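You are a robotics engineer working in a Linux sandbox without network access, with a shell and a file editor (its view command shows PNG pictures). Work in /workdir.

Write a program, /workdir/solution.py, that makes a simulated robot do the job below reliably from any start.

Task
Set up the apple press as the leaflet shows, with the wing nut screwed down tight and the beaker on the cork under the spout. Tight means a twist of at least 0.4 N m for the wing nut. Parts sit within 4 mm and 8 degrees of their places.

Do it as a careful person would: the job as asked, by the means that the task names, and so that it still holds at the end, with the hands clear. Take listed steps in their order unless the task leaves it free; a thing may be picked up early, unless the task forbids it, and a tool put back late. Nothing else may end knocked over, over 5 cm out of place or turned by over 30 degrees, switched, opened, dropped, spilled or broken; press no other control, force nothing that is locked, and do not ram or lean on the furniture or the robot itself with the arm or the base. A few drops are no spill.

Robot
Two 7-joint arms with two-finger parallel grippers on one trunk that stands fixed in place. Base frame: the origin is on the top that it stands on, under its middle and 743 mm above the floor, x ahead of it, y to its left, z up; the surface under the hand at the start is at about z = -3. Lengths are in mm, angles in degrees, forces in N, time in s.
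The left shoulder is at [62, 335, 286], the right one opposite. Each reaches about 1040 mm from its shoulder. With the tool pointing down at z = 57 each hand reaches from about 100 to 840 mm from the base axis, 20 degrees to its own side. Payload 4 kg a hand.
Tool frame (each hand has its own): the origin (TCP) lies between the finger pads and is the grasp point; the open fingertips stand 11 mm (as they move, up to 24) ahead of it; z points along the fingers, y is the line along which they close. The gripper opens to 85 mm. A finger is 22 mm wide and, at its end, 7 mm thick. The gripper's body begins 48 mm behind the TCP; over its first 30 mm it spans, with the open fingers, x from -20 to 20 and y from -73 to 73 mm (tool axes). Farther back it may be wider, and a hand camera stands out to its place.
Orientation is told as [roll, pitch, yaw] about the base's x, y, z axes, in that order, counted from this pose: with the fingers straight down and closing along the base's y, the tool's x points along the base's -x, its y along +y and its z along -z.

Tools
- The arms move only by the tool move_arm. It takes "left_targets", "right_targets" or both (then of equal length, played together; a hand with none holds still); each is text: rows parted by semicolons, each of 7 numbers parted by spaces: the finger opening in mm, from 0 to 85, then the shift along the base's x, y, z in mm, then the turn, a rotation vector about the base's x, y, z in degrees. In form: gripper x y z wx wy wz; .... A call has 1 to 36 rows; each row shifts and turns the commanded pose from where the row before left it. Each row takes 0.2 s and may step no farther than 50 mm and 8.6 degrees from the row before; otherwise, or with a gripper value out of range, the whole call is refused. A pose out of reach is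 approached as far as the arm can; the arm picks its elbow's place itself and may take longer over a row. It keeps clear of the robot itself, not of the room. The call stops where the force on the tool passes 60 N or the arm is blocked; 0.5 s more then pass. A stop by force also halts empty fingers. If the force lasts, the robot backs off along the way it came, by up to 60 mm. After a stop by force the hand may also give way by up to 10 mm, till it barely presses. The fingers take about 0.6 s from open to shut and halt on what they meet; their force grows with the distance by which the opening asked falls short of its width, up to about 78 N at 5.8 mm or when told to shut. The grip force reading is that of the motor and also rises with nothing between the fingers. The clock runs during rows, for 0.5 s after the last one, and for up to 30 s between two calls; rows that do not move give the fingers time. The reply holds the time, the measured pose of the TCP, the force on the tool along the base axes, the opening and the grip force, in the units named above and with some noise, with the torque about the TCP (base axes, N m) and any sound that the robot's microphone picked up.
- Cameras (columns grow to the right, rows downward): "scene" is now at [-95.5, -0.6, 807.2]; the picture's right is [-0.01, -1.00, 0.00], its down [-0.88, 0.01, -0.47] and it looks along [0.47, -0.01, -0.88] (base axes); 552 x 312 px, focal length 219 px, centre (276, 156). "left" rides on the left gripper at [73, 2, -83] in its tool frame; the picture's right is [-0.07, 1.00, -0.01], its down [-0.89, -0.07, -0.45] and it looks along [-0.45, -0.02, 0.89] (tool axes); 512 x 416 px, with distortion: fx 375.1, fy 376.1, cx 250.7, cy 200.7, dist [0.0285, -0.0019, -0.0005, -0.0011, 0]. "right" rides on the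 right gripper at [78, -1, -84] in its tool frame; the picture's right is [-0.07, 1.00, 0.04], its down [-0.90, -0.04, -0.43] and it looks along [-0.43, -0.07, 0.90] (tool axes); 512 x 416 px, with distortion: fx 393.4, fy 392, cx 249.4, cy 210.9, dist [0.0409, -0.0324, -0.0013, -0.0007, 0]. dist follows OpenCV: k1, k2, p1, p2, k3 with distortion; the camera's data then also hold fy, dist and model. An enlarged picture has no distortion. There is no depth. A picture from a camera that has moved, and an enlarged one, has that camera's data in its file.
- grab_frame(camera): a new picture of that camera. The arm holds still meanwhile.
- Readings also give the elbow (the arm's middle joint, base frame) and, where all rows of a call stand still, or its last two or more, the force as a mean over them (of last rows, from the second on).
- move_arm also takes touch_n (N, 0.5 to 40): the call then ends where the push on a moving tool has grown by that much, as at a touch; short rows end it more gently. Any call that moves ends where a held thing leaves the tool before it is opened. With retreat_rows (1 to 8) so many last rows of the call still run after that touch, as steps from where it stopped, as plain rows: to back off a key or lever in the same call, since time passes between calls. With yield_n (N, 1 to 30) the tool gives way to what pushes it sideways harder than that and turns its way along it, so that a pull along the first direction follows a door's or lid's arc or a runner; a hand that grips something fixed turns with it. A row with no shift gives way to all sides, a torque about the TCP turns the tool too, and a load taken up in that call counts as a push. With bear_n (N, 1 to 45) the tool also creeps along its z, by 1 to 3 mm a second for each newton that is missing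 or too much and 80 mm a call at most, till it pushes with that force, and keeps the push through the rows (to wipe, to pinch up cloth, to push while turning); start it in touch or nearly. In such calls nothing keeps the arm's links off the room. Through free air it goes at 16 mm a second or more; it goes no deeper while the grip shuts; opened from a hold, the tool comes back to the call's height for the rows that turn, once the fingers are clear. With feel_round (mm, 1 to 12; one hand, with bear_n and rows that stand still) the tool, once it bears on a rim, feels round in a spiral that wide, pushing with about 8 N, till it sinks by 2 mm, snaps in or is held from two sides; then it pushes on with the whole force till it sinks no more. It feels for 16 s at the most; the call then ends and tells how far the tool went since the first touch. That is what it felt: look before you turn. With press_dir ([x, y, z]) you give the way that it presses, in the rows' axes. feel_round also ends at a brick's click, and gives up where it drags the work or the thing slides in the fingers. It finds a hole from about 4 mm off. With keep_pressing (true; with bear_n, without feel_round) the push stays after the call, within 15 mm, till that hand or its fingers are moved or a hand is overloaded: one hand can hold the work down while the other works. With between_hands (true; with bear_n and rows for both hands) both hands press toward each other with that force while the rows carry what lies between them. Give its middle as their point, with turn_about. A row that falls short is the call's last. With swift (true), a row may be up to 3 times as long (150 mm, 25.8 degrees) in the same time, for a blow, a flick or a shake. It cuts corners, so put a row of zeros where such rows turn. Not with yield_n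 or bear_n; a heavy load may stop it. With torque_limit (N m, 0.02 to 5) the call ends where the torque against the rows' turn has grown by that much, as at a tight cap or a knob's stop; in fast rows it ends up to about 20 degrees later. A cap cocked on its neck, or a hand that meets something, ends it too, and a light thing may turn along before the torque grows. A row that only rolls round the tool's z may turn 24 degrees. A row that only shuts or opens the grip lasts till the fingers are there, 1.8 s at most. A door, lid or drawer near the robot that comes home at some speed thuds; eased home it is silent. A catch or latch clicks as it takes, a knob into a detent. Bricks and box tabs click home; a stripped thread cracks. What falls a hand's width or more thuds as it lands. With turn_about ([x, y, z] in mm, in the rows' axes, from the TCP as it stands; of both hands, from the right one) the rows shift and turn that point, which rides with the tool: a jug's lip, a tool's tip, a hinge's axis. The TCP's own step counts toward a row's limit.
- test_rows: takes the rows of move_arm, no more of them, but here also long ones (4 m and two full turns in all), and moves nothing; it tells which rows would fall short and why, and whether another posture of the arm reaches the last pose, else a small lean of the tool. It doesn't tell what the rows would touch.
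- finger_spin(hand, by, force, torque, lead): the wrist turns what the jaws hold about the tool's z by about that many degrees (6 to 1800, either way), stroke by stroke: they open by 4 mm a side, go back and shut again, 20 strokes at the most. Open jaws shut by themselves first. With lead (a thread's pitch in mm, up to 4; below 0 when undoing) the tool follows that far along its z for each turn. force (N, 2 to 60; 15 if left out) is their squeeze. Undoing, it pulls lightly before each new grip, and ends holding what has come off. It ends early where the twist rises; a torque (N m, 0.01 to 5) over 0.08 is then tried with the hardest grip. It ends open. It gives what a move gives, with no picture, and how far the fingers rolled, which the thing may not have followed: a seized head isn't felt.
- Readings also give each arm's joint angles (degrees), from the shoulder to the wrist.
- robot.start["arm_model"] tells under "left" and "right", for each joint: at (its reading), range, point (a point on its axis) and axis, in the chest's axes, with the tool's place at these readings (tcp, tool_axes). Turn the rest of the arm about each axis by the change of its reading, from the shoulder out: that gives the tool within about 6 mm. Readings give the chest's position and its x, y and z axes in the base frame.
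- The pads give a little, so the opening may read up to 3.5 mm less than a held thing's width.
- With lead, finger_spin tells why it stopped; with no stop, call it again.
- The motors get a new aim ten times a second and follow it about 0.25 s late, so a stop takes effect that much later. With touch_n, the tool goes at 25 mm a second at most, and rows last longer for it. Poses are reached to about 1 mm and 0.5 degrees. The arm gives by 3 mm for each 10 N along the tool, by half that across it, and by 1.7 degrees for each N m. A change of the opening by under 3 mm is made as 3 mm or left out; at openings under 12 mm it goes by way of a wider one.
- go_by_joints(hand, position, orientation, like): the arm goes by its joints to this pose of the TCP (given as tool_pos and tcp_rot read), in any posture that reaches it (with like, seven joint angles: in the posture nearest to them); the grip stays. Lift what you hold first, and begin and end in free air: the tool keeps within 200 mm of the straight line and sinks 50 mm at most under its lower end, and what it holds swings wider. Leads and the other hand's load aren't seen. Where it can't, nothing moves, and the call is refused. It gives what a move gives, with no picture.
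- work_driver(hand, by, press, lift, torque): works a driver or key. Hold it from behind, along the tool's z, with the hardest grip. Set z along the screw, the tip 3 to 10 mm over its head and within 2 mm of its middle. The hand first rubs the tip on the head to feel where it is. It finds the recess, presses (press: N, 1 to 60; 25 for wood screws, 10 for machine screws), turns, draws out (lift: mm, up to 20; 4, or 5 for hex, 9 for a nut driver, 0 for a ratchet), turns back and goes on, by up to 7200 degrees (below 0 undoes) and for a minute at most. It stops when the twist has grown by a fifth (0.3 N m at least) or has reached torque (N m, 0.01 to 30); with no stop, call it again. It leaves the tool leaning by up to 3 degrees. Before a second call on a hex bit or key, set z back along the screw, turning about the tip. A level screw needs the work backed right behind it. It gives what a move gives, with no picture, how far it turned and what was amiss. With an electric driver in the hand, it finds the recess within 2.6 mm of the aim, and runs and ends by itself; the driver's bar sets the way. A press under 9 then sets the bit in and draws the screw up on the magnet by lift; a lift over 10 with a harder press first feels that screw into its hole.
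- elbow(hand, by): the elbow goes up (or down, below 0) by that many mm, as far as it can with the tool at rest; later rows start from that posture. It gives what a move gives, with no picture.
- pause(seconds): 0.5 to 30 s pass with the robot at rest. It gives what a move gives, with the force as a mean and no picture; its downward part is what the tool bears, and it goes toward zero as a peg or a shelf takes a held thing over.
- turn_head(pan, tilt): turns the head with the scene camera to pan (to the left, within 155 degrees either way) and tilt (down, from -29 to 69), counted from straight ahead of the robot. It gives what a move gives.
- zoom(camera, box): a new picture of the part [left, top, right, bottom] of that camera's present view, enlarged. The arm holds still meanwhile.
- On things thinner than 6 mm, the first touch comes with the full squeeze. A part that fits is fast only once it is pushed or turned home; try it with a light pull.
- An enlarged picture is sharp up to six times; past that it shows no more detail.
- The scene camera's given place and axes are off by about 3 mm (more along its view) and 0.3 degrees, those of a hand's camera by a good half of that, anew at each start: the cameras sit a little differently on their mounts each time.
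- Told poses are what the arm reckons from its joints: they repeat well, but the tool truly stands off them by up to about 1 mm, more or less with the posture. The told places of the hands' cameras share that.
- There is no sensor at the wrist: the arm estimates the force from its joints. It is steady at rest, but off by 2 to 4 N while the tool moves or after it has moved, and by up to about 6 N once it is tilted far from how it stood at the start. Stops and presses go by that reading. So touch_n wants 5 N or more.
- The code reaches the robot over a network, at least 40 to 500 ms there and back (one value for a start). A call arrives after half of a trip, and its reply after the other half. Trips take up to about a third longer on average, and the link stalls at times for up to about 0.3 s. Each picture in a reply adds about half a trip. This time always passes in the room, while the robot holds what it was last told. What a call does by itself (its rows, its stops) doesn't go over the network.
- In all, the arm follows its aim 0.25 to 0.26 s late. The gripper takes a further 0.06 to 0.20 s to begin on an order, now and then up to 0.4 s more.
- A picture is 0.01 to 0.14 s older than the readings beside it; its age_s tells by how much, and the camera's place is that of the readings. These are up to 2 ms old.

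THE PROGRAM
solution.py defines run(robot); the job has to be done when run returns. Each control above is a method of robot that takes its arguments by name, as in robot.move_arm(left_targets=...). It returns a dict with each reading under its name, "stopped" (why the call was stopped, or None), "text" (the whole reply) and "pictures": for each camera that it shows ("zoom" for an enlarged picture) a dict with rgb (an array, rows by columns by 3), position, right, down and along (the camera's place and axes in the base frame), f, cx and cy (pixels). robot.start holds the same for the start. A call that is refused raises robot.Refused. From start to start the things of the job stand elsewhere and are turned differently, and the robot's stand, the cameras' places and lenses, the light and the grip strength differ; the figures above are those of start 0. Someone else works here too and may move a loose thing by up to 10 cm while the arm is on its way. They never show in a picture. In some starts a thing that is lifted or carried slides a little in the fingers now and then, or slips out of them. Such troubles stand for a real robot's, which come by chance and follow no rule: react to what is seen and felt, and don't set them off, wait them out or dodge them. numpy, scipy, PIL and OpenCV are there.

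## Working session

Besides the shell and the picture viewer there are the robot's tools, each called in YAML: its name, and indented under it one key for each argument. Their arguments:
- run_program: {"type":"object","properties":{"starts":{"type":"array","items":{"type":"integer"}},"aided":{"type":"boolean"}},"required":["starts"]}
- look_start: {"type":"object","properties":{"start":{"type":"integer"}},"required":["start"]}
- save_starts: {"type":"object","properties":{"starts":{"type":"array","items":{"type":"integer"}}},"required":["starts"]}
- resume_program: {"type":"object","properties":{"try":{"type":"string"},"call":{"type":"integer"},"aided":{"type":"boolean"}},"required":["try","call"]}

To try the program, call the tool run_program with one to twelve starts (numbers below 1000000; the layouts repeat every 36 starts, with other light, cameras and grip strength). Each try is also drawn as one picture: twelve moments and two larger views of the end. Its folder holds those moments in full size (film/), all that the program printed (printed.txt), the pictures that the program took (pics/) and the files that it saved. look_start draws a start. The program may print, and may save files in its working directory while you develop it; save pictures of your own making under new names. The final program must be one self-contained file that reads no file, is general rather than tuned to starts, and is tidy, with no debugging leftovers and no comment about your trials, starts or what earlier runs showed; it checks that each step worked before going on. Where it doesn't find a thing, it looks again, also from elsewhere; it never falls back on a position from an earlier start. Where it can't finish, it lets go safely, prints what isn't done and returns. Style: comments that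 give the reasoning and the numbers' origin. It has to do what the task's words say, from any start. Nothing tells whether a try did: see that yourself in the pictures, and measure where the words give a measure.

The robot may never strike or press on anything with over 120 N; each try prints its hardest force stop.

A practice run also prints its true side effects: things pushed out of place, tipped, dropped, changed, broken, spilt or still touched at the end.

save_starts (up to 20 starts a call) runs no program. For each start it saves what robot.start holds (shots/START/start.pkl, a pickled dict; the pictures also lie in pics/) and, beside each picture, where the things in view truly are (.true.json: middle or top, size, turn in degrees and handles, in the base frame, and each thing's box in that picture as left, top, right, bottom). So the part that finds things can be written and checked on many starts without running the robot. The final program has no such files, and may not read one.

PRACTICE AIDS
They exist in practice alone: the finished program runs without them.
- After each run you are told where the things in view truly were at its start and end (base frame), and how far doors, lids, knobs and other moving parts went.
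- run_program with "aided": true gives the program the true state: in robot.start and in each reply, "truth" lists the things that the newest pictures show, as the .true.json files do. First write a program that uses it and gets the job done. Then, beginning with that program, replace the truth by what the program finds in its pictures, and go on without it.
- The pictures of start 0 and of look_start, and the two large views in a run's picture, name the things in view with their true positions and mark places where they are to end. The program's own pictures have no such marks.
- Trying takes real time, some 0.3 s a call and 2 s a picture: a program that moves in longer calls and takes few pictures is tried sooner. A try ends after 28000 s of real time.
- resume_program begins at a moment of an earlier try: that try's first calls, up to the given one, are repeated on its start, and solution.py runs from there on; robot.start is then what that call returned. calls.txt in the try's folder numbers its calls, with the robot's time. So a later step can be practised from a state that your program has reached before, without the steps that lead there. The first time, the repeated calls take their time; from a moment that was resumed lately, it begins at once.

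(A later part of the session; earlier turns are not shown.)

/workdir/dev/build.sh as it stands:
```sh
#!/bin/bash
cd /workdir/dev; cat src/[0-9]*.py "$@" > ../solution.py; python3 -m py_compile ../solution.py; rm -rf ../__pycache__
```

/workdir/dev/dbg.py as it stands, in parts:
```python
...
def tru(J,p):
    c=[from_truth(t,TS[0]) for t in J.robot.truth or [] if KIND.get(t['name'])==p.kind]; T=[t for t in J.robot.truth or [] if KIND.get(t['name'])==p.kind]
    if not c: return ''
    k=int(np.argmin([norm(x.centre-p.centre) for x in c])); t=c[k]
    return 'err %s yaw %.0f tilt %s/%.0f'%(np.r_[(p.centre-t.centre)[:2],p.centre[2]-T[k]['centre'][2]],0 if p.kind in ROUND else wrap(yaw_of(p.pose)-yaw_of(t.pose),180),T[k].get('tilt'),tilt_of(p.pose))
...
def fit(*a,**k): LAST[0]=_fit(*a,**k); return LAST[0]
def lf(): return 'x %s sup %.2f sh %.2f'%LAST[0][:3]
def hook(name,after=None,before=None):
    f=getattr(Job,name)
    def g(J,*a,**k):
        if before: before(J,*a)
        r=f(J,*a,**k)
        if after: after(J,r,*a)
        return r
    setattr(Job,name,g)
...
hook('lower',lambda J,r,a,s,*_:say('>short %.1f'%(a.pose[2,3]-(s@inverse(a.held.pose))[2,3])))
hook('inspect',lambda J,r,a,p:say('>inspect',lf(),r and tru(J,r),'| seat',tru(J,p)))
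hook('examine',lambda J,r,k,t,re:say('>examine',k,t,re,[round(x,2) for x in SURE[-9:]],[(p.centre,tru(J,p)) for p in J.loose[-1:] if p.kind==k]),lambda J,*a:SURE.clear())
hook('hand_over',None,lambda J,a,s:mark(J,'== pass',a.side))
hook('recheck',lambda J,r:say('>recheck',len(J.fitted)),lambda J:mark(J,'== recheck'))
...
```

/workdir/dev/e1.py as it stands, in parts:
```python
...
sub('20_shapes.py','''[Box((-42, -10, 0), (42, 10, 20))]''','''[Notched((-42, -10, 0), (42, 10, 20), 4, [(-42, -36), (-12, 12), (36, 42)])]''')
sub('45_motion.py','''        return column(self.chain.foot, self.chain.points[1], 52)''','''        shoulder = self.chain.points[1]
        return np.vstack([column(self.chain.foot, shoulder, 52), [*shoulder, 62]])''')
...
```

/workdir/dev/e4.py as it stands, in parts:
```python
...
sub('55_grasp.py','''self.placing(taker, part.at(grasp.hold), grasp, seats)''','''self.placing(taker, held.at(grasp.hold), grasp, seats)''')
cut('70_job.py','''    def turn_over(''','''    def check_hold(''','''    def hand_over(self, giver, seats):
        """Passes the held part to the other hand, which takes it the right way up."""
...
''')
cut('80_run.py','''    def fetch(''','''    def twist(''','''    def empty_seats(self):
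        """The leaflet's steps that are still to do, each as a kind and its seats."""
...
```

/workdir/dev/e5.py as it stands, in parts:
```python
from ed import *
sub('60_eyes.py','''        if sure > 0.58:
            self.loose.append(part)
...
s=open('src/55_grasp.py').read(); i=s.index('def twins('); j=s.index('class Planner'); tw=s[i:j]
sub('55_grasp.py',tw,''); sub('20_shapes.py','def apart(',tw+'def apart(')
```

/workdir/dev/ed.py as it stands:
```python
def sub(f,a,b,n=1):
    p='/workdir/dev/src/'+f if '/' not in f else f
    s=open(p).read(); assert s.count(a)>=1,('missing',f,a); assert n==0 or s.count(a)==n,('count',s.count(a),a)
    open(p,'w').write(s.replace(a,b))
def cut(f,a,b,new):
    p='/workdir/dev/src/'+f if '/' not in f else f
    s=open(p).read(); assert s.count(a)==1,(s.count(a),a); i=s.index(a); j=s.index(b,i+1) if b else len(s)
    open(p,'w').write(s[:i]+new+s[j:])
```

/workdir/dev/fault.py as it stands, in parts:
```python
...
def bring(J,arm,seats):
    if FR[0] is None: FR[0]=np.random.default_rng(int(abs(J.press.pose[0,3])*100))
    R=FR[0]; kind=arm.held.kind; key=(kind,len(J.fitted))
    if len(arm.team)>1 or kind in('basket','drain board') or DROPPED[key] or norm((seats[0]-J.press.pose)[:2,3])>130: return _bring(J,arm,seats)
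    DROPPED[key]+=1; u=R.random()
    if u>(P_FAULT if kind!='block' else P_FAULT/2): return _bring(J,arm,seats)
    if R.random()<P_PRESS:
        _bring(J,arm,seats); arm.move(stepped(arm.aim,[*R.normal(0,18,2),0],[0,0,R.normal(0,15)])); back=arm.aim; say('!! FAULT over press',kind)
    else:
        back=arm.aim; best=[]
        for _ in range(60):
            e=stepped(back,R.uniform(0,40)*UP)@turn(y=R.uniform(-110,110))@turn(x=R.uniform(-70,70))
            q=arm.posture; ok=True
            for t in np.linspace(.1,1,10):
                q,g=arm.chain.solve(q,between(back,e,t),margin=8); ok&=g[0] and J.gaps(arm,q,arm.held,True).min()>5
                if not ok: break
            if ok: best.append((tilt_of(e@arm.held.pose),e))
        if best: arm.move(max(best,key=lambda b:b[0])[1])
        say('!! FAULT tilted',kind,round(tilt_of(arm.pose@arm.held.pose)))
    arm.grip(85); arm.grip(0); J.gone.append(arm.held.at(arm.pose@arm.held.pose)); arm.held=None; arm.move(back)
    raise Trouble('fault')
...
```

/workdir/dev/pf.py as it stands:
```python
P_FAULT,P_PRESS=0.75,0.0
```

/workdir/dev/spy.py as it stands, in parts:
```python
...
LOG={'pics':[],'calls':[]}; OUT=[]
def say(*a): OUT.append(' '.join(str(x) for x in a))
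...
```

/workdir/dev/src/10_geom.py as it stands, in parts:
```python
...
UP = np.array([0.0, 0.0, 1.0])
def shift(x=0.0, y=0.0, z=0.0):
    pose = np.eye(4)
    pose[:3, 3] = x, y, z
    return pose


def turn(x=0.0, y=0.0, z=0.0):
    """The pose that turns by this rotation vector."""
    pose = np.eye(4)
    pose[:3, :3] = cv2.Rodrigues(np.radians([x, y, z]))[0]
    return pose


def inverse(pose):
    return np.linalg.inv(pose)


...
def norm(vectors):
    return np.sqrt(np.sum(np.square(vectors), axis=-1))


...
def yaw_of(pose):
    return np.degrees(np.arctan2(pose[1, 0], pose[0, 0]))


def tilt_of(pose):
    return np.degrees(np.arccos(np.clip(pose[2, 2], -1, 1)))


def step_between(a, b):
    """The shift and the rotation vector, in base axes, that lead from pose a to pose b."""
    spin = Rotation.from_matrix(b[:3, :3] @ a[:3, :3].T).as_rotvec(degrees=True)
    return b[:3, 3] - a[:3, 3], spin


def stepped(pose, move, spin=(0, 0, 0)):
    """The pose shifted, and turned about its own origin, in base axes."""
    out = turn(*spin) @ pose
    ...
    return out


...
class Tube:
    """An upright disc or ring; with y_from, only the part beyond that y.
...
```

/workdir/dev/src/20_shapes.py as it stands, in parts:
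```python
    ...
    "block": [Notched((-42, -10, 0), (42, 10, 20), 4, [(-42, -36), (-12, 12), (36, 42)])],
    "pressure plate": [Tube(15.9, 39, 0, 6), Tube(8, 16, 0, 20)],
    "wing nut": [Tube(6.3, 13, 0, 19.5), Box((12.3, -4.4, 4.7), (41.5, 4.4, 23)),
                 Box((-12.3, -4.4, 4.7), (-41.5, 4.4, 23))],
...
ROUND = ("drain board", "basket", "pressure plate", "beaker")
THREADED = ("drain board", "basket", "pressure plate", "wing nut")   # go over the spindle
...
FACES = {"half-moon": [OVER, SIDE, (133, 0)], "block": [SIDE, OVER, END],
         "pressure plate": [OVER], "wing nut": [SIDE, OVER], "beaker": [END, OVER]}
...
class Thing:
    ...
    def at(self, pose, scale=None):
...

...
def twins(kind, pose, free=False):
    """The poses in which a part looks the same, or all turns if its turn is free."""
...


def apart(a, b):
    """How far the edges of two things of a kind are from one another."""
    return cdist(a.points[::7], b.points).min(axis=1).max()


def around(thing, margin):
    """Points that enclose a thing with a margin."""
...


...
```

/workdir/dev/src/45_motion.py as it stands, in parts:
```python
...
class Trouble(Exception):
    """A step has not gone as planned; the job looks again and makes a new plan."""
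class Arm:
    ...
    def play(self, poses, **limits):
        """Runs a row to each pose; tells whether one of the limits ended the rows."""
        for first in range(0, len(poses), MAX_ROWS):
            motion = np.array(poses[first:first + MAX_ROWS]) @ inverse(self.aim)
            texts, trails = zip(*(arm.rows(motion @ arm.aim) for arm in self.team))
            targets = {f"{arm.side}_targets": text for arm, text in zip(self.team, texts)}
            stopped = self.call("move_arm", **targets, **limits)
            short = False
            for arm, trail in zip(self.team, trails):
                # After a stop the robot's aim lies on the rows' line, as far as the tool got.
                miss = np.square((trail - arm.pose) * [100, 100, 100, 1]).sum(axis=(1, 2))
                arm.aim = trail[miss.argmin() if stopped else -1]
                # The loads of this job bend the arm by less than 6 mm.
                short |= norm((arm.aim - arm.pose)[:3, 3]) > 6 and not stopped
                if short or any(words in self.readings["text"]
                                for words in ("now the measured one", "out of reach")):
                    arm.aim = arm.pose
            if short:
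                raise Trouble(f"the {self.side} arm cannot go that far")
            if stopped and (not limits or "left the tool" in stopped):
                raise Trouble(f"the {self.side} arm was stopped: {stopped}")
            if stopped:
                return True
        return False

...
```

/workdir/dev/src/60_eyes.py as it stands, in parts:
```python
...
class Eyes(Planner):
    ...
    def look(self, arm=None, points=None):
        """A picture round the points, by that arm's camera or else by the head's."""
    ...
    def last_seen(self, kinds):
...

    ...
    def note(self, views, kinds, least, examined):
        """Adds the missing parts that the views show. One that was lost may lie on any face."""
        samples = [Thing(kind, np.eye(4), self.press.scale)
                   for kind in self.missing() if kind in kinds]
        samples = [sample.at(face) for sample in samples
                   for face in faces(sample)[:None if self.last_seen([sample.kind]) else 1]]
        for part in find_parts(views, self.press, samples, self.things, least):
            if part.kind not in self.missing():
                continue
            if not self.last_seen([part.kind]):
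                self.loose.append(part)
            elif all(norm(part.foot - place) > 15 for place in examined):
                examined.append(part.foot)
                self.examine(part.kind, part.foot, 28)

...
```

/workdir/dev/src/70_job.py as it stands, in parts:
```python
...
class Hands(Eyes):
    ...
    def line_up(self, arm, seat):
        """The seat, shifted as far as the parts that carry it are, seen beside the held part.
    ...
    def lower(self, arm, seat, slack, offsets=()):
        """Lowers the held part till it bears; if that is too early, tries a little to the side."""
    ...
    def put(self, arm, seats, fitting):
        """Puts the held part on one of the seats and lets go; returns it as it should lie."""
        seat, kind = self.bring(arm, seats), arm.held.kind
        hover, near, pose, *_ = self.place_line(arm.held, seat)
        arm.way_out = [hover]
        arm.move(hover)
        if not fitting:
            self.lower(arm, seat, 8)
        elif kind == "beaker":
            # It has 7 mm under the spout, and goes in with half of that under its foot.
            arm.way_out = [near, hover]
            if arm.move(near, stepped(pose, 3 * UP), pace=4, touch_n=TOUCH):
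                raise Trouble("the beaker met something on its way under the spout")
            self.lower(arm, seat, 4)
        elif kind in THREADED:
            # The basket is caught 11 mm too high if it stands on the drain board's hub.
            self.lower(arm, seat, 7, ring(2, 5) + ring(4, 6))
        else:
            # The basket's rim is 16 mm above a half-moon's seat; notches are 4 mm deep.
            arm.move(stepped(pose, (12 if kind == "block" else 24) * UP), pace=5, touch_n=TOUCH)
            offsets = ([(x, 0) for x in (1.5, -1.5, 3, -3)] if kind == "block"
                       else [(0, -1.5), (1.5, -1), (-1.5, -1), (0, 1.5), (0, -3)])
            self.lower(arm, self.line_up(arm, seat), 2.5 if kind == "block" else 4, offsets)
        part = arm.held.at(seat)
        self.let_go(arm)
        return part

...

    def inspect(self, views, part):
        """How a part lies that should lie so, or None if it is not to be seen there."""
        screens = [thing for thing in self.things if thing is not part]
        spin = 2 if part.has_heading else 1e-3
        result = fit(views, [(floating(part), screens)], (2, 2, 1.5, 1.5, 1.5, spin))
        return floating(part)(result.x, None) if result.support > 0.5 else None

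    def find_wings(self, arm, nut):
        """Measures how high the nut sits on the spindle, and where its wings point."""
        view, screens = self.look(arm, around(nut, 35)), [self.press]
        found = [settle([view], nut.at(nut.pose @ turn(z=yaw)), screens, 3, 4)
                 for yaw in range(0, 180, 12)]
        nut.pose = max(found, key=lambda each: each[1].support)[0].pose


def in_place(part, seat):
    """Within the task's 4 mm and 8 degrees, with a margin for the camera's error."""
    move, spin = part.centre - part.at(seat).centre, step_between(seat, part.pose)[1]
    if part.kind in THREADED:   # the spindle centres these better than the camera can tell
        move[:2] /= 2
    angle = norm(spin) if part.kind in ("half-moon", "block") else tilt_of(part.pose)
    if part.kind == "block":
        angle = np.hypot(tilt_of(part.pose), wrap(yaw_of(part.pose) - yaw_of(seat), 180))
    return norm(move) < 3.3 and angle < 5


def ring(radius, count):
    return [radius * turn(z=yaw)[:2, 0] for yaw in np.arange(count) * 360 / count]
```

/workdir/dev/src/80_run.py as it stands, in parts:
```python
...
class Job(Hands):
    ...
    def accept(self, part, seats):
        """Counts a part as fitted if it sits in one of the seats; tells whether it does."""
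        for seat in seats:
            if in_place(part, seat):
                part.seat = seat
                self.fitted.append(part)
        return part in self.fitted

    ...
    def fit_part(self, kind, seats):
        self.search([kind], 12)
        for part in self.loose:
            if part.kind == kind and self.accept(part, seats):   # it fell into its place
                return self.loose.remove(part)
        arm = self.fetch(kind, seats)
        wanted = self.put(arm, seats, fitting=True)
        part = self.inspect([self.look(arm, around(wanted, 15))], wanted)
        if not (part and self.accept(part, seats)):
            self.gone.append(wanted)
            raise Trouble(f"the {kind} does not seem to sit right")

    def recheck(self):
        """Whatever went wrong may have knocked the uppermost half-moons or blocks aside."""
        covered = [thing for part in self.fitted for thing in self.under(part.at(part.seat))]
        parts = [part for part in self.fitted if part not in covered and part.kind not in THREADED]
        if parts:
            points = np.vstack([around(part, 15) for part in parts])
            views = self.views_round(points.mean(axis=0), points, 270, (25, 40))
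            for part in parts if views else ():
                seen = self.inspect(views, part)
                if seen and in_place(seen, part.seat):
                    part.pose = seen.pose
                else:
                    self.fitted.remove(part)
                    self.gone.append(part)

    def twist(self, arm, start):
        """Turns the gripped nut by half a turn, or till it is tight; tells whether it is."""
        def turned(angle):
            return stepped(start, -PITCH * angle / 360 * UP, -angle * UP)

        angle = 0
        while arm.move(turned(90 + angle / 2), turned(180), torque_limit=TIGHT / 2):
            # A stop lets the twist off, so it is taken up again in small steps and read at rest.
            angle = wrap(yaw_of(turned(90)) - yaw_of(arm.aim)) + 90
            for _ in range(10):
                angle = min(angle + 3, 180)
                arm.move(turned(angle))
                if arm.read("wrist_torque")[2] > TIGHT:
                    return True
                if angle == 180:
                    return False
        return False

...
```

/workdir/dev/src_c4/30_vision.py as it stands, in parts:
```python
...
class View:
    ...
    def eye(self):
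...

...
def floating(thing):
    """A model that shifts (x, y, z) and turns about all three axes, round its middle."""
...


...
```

View /workdir/dev/v.png

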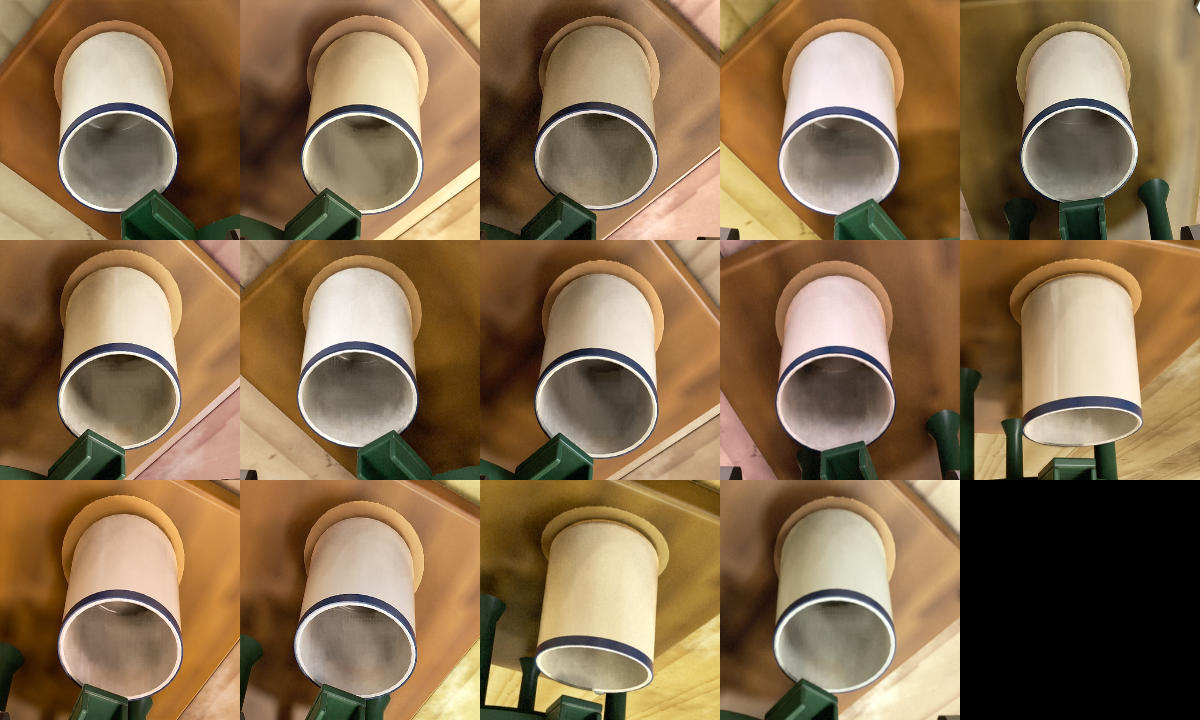

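```bash
cd /workdir/dev; cp -r src src_c5; python3 - <<'E'
from ed import *
cut('45_motion.py','            short = False\n','            if stopped and (not limits','''            far, short = "out of reach" in self.readings["text"], 0
            for arm, trail in zip(self.team, trails):
                # After a stop the robot's aim lies on the rows' line, as far as the tool got.
                miss = np.square((trail - arm.pose) * [100, 100, 100, 1]).sum(axis=(1, 2))
                arm.aim = trail[miss.argmin() if stopped else -1]
                short = max(short, norm((arm.aim - arm.pose)[:3, 3]))
                if far or "now the measured one" in self.readings["text"]:
                    arm.aim = arm.pose
            if far and short > 6:   # the job's loads alone bend the arm by about that much
                raise Trouble(f"the {self.side} arm cannot go that far")
''')
sub('20_shapes.py','''    "pressure plate": [Tube(15.9, 39, 0, 6), Tube(8, 16, 0, 20)],
''','''    "pressure plate": [Tube(15.9, 39, 0, 6, rings=[(39, 0), (39, 6), (16.1, 6)]),
                       Tube(8, 16, 0, 20, rings=[(10, 0), (8, 20), (16, 20)])],
''')
sub('20_shapes.py','''def apart(a, b):''','''def nearest_twin(part, pose):
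    """Of the poses in which the part looks as it does now, the least turned from this one."""
    if part.kind in ROUND:
        return part.pose @ turn(z=yaw_of(inverse(part.pose) @ pose))
    return min(twins(part.kind, part.pose), key=lambda twin: norm(step_between(pose, twin)[1]))


def apart(a, b):''')
cut('70_job.py','    def inspect(','    def find_wings','''    def inspect(self, views, part, screens):
        """How a part lies that should lie so, or None if it is not to be seen there."""
        def fitted(start):
            model, spin = floating(part.at(part.pose @ start)), 2 if part.has_heading else 1e-3
            result = fit(views, [(model, screens)], (2, 2, 1.5, 1.5, 1.5, spin))
            return result.support, model(result.x, None)

        support, seen = fitted(np.eye(4))
        # Most edges still fit if a block has slid along itself, or a half-moon round the basket.
        for step in (-30, -20, -10, 10, 20, 30) if part.kind in ("half-moon", "block") else ():
            other, slid = fitted(shift(step) if part.kind == "block" else turn(z=step))
            if other > support + 0.04:
                support, seen = other, slid
        return seen if support > 0.5 else None

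''')
cut('70_job.py','def in_place(','def ring(','''def in_place(part, seat):
    """Within the task's 4 mm and 8 degrees, with a margin for the camera's error."""
    move, angle = part.centre - part.at(seat).centre, tilt_of(part.pose)
    if part.kind in THREADED:   # the spindle centres these better than the camera can tell
        move[:2] /= 2
    else:
        angle = norm(step_between(seat, nearest_twin(part, seat))[1])
    return norm(move) < 3.3 and angle < 5


''')
sub('70_job.py','''            self.lower(arm, self.line_up(arm, seat), 2.5 if kind == "block" else 4, offsets)
''','''            lined_up = self.line_up(arm, seat)
            self.lower(arm, lined_up, 2.5 if kind == "block" else 4, offsets)
            # Its 2 mm of play take it back toward its place, so that errors do not add up.
            back = (seat - lined_up)[:3, 3] / 2
            arm.move(stepped(arm.aim, back / max(1, norm(back) / 1.5)))
''')
sub('80_run.py','''                part.seat = seat
''','''                part.seat, part.pose = seat, nearest_twin(part, seat)
''')
sub('80_run.py','''        part = self.inspect([self.look(arm, around(wanted, 15))], wanted)
''','''        part = self.inspect([self.look(arm, around(wanted, 15))], wanted, self.things)
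''')
cut('80_run.py','            for part in parts if views else ():','    def twist','''            for part in parts if views else ():
                self.fitted.remove(part)
                seen = self.inspect(views, part.at(part.seat), self.things)
                if not (seen and self.accept(seen, [part.seat])):
                    self.gone.append(seen or part)

''')
sub('80_run.py','''            self.gone.append(wanted)
''','''            self.gone.append(part or wanted)
''')
sub('60_eyes.py','''            if not self.last_seen([part.kind]):
                self.loose.append(part)''','''            if part.kind not in FACES or not self.last_seen([part.kind]):
                self.loose.append(part)''')
sub('/workdir/dev/dbg.py',"hook('inspect',lambda J,r,a,p:say('>inspect',lf(),r and tru(J,r),'| seat',tru(J,p)))","hook('inspect',lambda J,r,a,p,_:say('>inspect',r and (r.centre-p.centre),r and tru(J,r),'| seat',tru(J,p)))")
sub('/workdir/dev/dbg.py',"hook('hand_over'","hook('examine',lambda J,r,k,t,re:LOG.setdefault('cases',[]).append((k,t,re,list(range(N0[0],len(LOG['pics']))))),lambda J,*a:N0.__setitem__(0,len(LOG['pics']))); N0=[0]\nhook('hand_over'")
E
grep -n "def yaw_of" -A4 src/10_geom.py; grep -n "def floating" -B12 -A10 src/30_vision.py; cat src/50_plan.py
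```

```text
50:def yaw_of(pose):
51-    return np.degrees(np.arctan2(pose[1, 0], pose[0, 0]))
52-
53-
54-def tilt_of(pose):
202-
203-def sized(thing):
204-    """A model that slides (x, y), turns (yaw) and grows (percent) on the table."""
205-    return lambda x, view: thing.at(stepped(thing.pose, (x[0], x[1], 0), (0, 0, x[2])),
206-                                    thing.scale * (1 + x[3] / 100))
207-
208-
209-def upright(thing):
210-    """A model that shifts (x, y, z) and turns about the vertical."""
211-    return lambda x, view: thing.at(stepped(thing.pose, x[:3], (0, 0, x[3])))
212-
213-
214:def floating(thing):
215-    """A model that shifts (x, y, z) and turns about all three axes, round its middle."""
216-    pivot = shift(*thing.centre)
217-    return lambda x, view: thing.at(shift(*x[:3]) @ pivot @ turn(*x[3:]) @ inverse(pivot)
218-                                    @ thing.pose)
219-
220-
221-def gripped(held):
222-    """A model that shifts (x, y, z) in the tool frame and turns about the pads' ends."""
223-    pivot = shift(z=15)
224-    return lambda x, view: held.at(view.tool @ shift(*x[:3]) @ pivot @ turn(*x[3:])


# --------------------------------------------------------------------------------------
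# Planning: which postures keep clear of everything, and the way from one to the next.
# --------------------------------------------------------------------------------------

FAR = 80.0          # gaps wider than this are all equally good
SWING_GAP = 25.0    # go_by_joints may miss a posture by some degrees, the elbow by about this
LINK_GAP = 12.0     # rows are followed more closely
CLUTTER = 55.0      # with SWING_GAP, swings pass over any part, even one that has been moved
LINKS = len(LINK_BALLS)
WALLS = Thing("walls", np.eye(4), solids=SURROUNDINGS)
# Till the leaflet has been found, the arms keep out of all the space where it can stand.
BACK_STRIP = Thing("leaflet", np.eye(4), solids=[Box((-675, 200, 0), (715, 500, 290))])


def ball_gaps(a, b):
    """The smallest gap from each ball of a (..., n, 4) to the balls b (m, 4) or (..., m, 4)."""
    if b.ndim == 2:
        apart = cdist(a[..., :3].reshape(-1, 3), b[:, :3]) - b[:, 3]
        return apart.min(axis=1).reshape(a.shape[:-1]) - a[..., 3]
    a, b = a[..., :, None, :], b[..., None, :, :]
    return (norm(a[..., :3] - b[..., :3]) - a[..., 3] - b[..., 3]).min(axis=-1)


class NoWay(Trouble):
    """No free way was found; the arms are in free air."""


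Course = collections.namedtuple("Course", "index postures cost")


class Room:
    """What is known of the table and the things on it."""

    def __init__(self, arms):
        self.arms, self.random = arms, np.random.default_rng(0)
        self.press = self.leaflet = None
        self.loose = []      # parts that lie about
        self.fitted = []     # parts that are in their places
        self.setbacks = 0    # at the present step; each one makes the next plan more random
        self.feet = [Thing("foot", shift(*arm.chain.foot), solids=[FOOT_PLATE]) for arm in arms]

    @property
    def table(self):
        return self.press.pose[2, 3] if self.press else TABLE_GUESS

    @property
    def things(self):
        if not self.press:
            return [TRUNK]
        return [TRUNK, *self.feet, self.press, WALLS.at(self.press.pose),
                self.leaflet or BACK_STRIP.at(self.press.pose), *self.loose, *self.fitted]

    def other(self, arm):
        return next(each for each in self.arms if each is not arm)

    @property
    def posts(self):
        return np.vstack([MAST, *(arm.post for arm in self.arms)])

    def room_gaps(self, balls, without=None):
        centres, radii = balls[..., :3], balls[..., 3]
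        gaps = np.minimum(FAR, centres[..., 2] - radii - self.table - CLUTTER)
        for thing in self.things:
            near = norm(centres - thing.centre) < thing.radius + radii + FAR
            if thing is not without and near.any():
                gaps[near] = np.minimum(gaps[near], thing.distance(centres[near]) - radii[near])
        return gaps

    def gaps(self, arm, postures, held=None, both=False, without=None):
        """The gap round each of the arm's balls; with `both`, to the other arm as it stands."""
        balls = arm.balls(postures, held)
        other = self.other(arm)
        robot = np.vstack([MAST, other.post, other.body[:None if both else 0]])
        gaps = np.minimum(self.room_gaps(balls, without), ball_gaps(balls, robot))
        gaps[:, FOREARM:] = np.minimum(gaps[:, FOREARM:], ball_gaps(balls[:, FOREARM:], arm.post))
        gaps[:, LINKS:] = np.minimum(gaps[:, LINKS:],
                                     ball_gaps(balls[:, LINKS:], balls[:, :FOREARM - 1]))
        # The nearer to the shoulder, the less a ball strays, and the less of a gap it needs.
        gaps[:, :SHOULDER] = FAR
        gaps[:, SHOULDER:SHOULDER + 7] += np.linspace(40, 0, 7)
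        return np.minimum(gaps, FAR)

    def hand_gap(self, hand, without=None):
        """The gap round a gripper or a part, by its true shape."""
        gaps = [hand.gap_to(thing) for thing in self.things if thing is not without]
        posts = self.posts
        return min(*gaps, (hand.distance(posts[:, :3]) - posts[:, 3]).min() - LINK_GAP)

    def cramped(self, arm):
        """Whether the arm stands so near the shelf that its elbow cannot point straight up."""
        return self.room_gaps(arm.balls(np.zeros(7))[0, SHOULDER + 4:FOREARM]).min() < SWING_GAP

    def reach(self, arm, poses, margin):
        """A random elbow-up posture for each pose, and which of them exist.

        The wrist keeps to one of its two folds, so that no swing has to tip the hand over, and
        the arm to one turn about the vertical, so that none has to go round the back.
        """
        to = poses[:, :3, 3] - arm.chain.foot
        seeds = self.random.normal([0, 15, 0, 90, 0, 70, 0], [10, 30, 50, 20, 30, 20, 0],
                                   (len(poses), 7))
        # The first joint turns the arm toward the pose, and the third one turns it back.
        seeds[:, 0] += np.degrees(np.arctan2(to[:, 1], to[:, 0])) * arm.chain.axes[0, 2] + seeds[:, 2]
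        seeds[:, 6] = self.random.uniform(-170, 170, len(poses))
        postures, good = arm.chain.solve(seeds, poses, margin=margin)
        # The shoulder can be turned over without a change of shape: take the nearer reading.
        over = postures * [1, -1, 1, 1, 1, 1, 1]
        over[:, [0, 2]] = wrap(over[:, [0, 2]] + 180)
        nearer = ((norm(over - arm.posture) < norm(postures - arm.posture))
                  & (np.abs(over[:, :3]).max(axis=1) < 160))
        if self.cramped(arm):   # the way to the other reading leads over the top
            nearer = over[:, 1] * arm.posture[1] > 0
            good &= ~nearer | (np.abs(over[:, :3]).max(axis=1) < 170)
        postures[nearer] = over[nearer]
        return postures, good & (postures[:, 5] > 0) & (np.abs(postures[:, 0] - postures[:, 2]) < 190)

    def strain(self, arm, postures, gaps):
        """The cost of postures near a joint's end, stretched, elbow out, or close to something."""
        ends = np.minimum(postures - arm.chain.ends[0], arm.chain.ends[1] - postures)
        return (np.square(np.maximum(0, 1 - ends / 20)).sum(axis=1) * 3
                + np.square(np.maximum(0, 1 - np.abs(postures[:, [3, 5]]) / 35)).sum(axis=1) * 3
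                + np.square(np.sin(np.radians(postures[:, 1:3])).prod(axis=1)) * 4
                + np.square(1 - gaps[:, :LINKS].min(axis=1) / FAR) * 2)

    def courses(self, arm, lines, first=None, last=None, without=None):
        """Postures in which the arm can follow straight lines, each a list of poses.

        The lines begin and end in free air, holding `first` and `last`.
        """
        if not lines:
            return []
        index = np.repeat(np.arange(len(lines)), 8 + 60 // len(lines))
        lines = np.array(lines)[index]
        postures, good = self.reach(arm, lines[:, 1], 5)
        trails, cost = np.zeros((len(index), 0, 7)), np.zeros(len(index))
        for k in range(lines.shape[1]):
            index, lines, trails, cost = index[good], lines[good], trails[good], cost[good]
            if not len(index):
                return []
            postures, good = arm.chain.solve(postures[good], lines[:, k], rounds=15)
            end = k in (0, lines.shape[1] - 1)
            gaps = self.gaps(arm, postures, (last if k else first) if end else None,
                             without=without if k else None)
            good &= gaps.min(axis=1) > SWING_GAP if end else gaps[:, WRIST].min(axis=1) > LINK_GAP
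            if k:
                good &= np.abs(postures - trails[:, -1]).max(axis=1) < 50
            good &= postures[:, 5] > 5
            trails = np.hstack([trails, postures[:, None]])
            cost = np.maximum(cost, self.strain(arm, postures, gaps))
        return [Course(*each) for each in zip(index[good], trails[good], cost[good])]

    def stations(self, arm, count=120):
        """Random free postures, high above the table, with the tool leaning as it does now."""
        found = []
        for _ in range(8):
            poses = []
            for bearing, yaw, reach, z in self.random.uniform((-2.4, -180, 180, 250),
                                                              (2.4, 180, 600, 540), (250, 4)):
                poses.append(turn(z=yaw) @ (arm.pose if arm.held else DOWN))
                poses[-1][:3, 3] = (arm.chain.foot
                                    + [reach * np.cos(bearing), reach * np.sin(bearing), z])
            postures, good = self.reach(arm, np.array(poses), 8)
            good &= self.gaps(arm, postures, arm.held, True).min(axis=1) > 1.5 * SWING_GAP
            found += list(postures[good])
            if len(found) > count:
                break
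        return np.reshape(found[:count], (-1, 7))

    def can_swing(self, arm, a, b):
        line = np.linspace(a, b, int(np.abs(b - a).max() / 2.5) + 3)
        if arm.held:
            # Parts stay about as level as they are at both ends, above all the full basket.
            up = arm.chain.forward(line)[0][:, 2, :3]
            to_first, to_last = np.degrees(np.arccos(np.clip(up[[0, -1]] @ up.T, -1, 1)))
            if (to_first + to_last - to_last[0]).max() > (35 if arm.held.kind == "basket" else 65):
                return False
        gaps = self.gaps(arm, line, arm.held, True)
        return (gaps >= np.minimum(SWING_GAP, np.minimum(gaps[0], gaps[-1]) - 3)).all()

    def route(self, arm, goal):
        """Postures that lead to the goal, by way of as few stations as it takes."""
        if self.can_swing(arm, arm.posture, goal):
            return [goal]
        nodes = np.vstack([arm.posture, goal, self.stations(arm),
                           *(self.above(arm, end) for end in (arm.posture, goal))])
        lengths = cdist(nodes, nodes) ** 2 + 90 ** 2   # short swings are more often free
        free = set()
        for _ in range(600):
            before = dijkstra(lengths, indices=0, return_predecessors=True)[1]
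            way = [1]
            while way[0] > 0:
                way.insert(0, before[way[0]])
            if way[0] < 0:
                break
            for a, b in zip(way, way[1:]):
                if (a, b) not in free and not self.can_swing(arm, nodes[a], nodes[b]):
                    lengths[a, b] = lengths[b, a] = 0
                    break
                free.add((a, b))
            else:
                for k in range(len(way) - 2, 0, -1):
                    if self.can_swing(arm, nodes[way[k - 1]], nodes[way[k + 1]]):
                        del way[k]
                return list(nodes[way[1:]])
        raise NoWay(f"no free way for the {arm.side} arm")

    def above(self, arm, posture):
        """Free postures a little above this one, which lead out of a narrow place."""
        pose = arm.chain.forward(posture)[0][0]
        poses = [stepped(pose, self.random.uniform((-80, -80, 40), (80, 80, 260)))
                 for _ in range(12)]
        postures = arm.chain.solve([posture] * len(poses), poses, margin=6)[0]
        return postures[self.gaps(arm, postures, arm.held, True).min(axis=1) > SWING_GAP]

    def travel(self, arm, goal):
        for station in self.route(arm, goal) if norm(goal - arm.posture) > 0.1 else ():
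            # Short swings stay within the bounds that go_by_joints sets for the tool's path.
            for posture in hops(arm.chain, arm.posture, station):
                arm.swing(posture)

    def make_way(self, arm, wanted, gap=80):
        """Takes an arm clear of the space (balls) that is wanted, and to its own side if it can."""
        def merit(posture):
            balls = arm.balls(posture)[0, FOREARM - 6:]
            inward = (balls[:, 1] * np.sign(arm.chain.foot[1])).min()
            return min(ball_gaps(balls, wanted).min(), 2 * gap) + 0.5 * min(inward - 230, 0)

        if merit(arm.posture) < gap:
            postures = sorted([arm.posture, *self.stations(arm)],
                              key=lambda each: 0.2 * norm(each - arm.posture) - merit(each))
            near = (each for each in postures
                    if merit(each) > min(gap, merit(postures[0]) - 20)
                    and self.can_swing(arm, arm.posture, each))
            self.travel(arm, next(near, postures[0]))

    def approach(self, line):
        """Brings an arm to the beginning of its line, with the other arm out of the way."""
        other, wanted = self.other(line.arm), line.arm.balls(line.postures).reshape(-1, 4)
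        for _ in range(3):
            with contextlib.suppress(NoWay):
                self.make_way(other, wanted)
                if ball_gaps(other.body[SHOULDER + 2:], wanted).min() > LINK_GAP:
                    return self.travel(line.arm, line.postures[0])
            # The arms may stand in each other's way: this one goes back first.
            self.make_way(line.arm, other.body)
        raise NoWay("the arms cannot pass each other")

    def try_approach(self, line):
        try:
            self.approach(line)
        except NoWay:
            return False
        return True


def hops(chain, a, b):
    """Splits a swing till the tool keeps near the straight line and hardly sinks."""
    path = chain.forward(np.linspace(a, b, 13))[0][:, :3, 3]
    stray = norm(path - np.linspace(path[0], path[-1], 13)).max()
    if stray < 150 and path[:, 2].min() > min(path[0, 2], path[-1, 2]) - 30:
        return [b]
    return hops(chain, a, (a + b) / 2) + hops(chain, (a + b) / 2, b)
```

```bash
cd /workdir/dev; python3 - <<'E'
from ed import *
sub('/workdir/dev/fault.py',"""        _bring(J,arm,seats); arm.move(stepped(arm.aim,[*R.normal(0,18,2),0],[0,0,R.normal(0,15)])); back=arm.aim; say('!! FAULT over press',kind)
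""","""        st=_bring(J,arm,seats); back=arm.aim
        if R.random()<.5 or kind=='beaker': arm.move(stepped(arm.aim,[*R.normal(0,25,2),0],[0,0,R.normal(0,25)])); back=arm.aim
        else: arm.move(stepped(arm.aim,-R.uniform(0,.8)*((arm.aim@arm.held.pose)[2,3]-st[2,3])*UP),pace=5,touch_n=8)
        say('!! FAULT over press',kind,((arm.aim@arm.held.pose)-st)[:3,3])
""")
E
echo "P_FAULT,P_PRESS=0.55,1.0; PATIENCE=6" > pf.py; ./build.sh aid.py spy.py dbg.py fault.py pf.py
```

```text
(no output)
```

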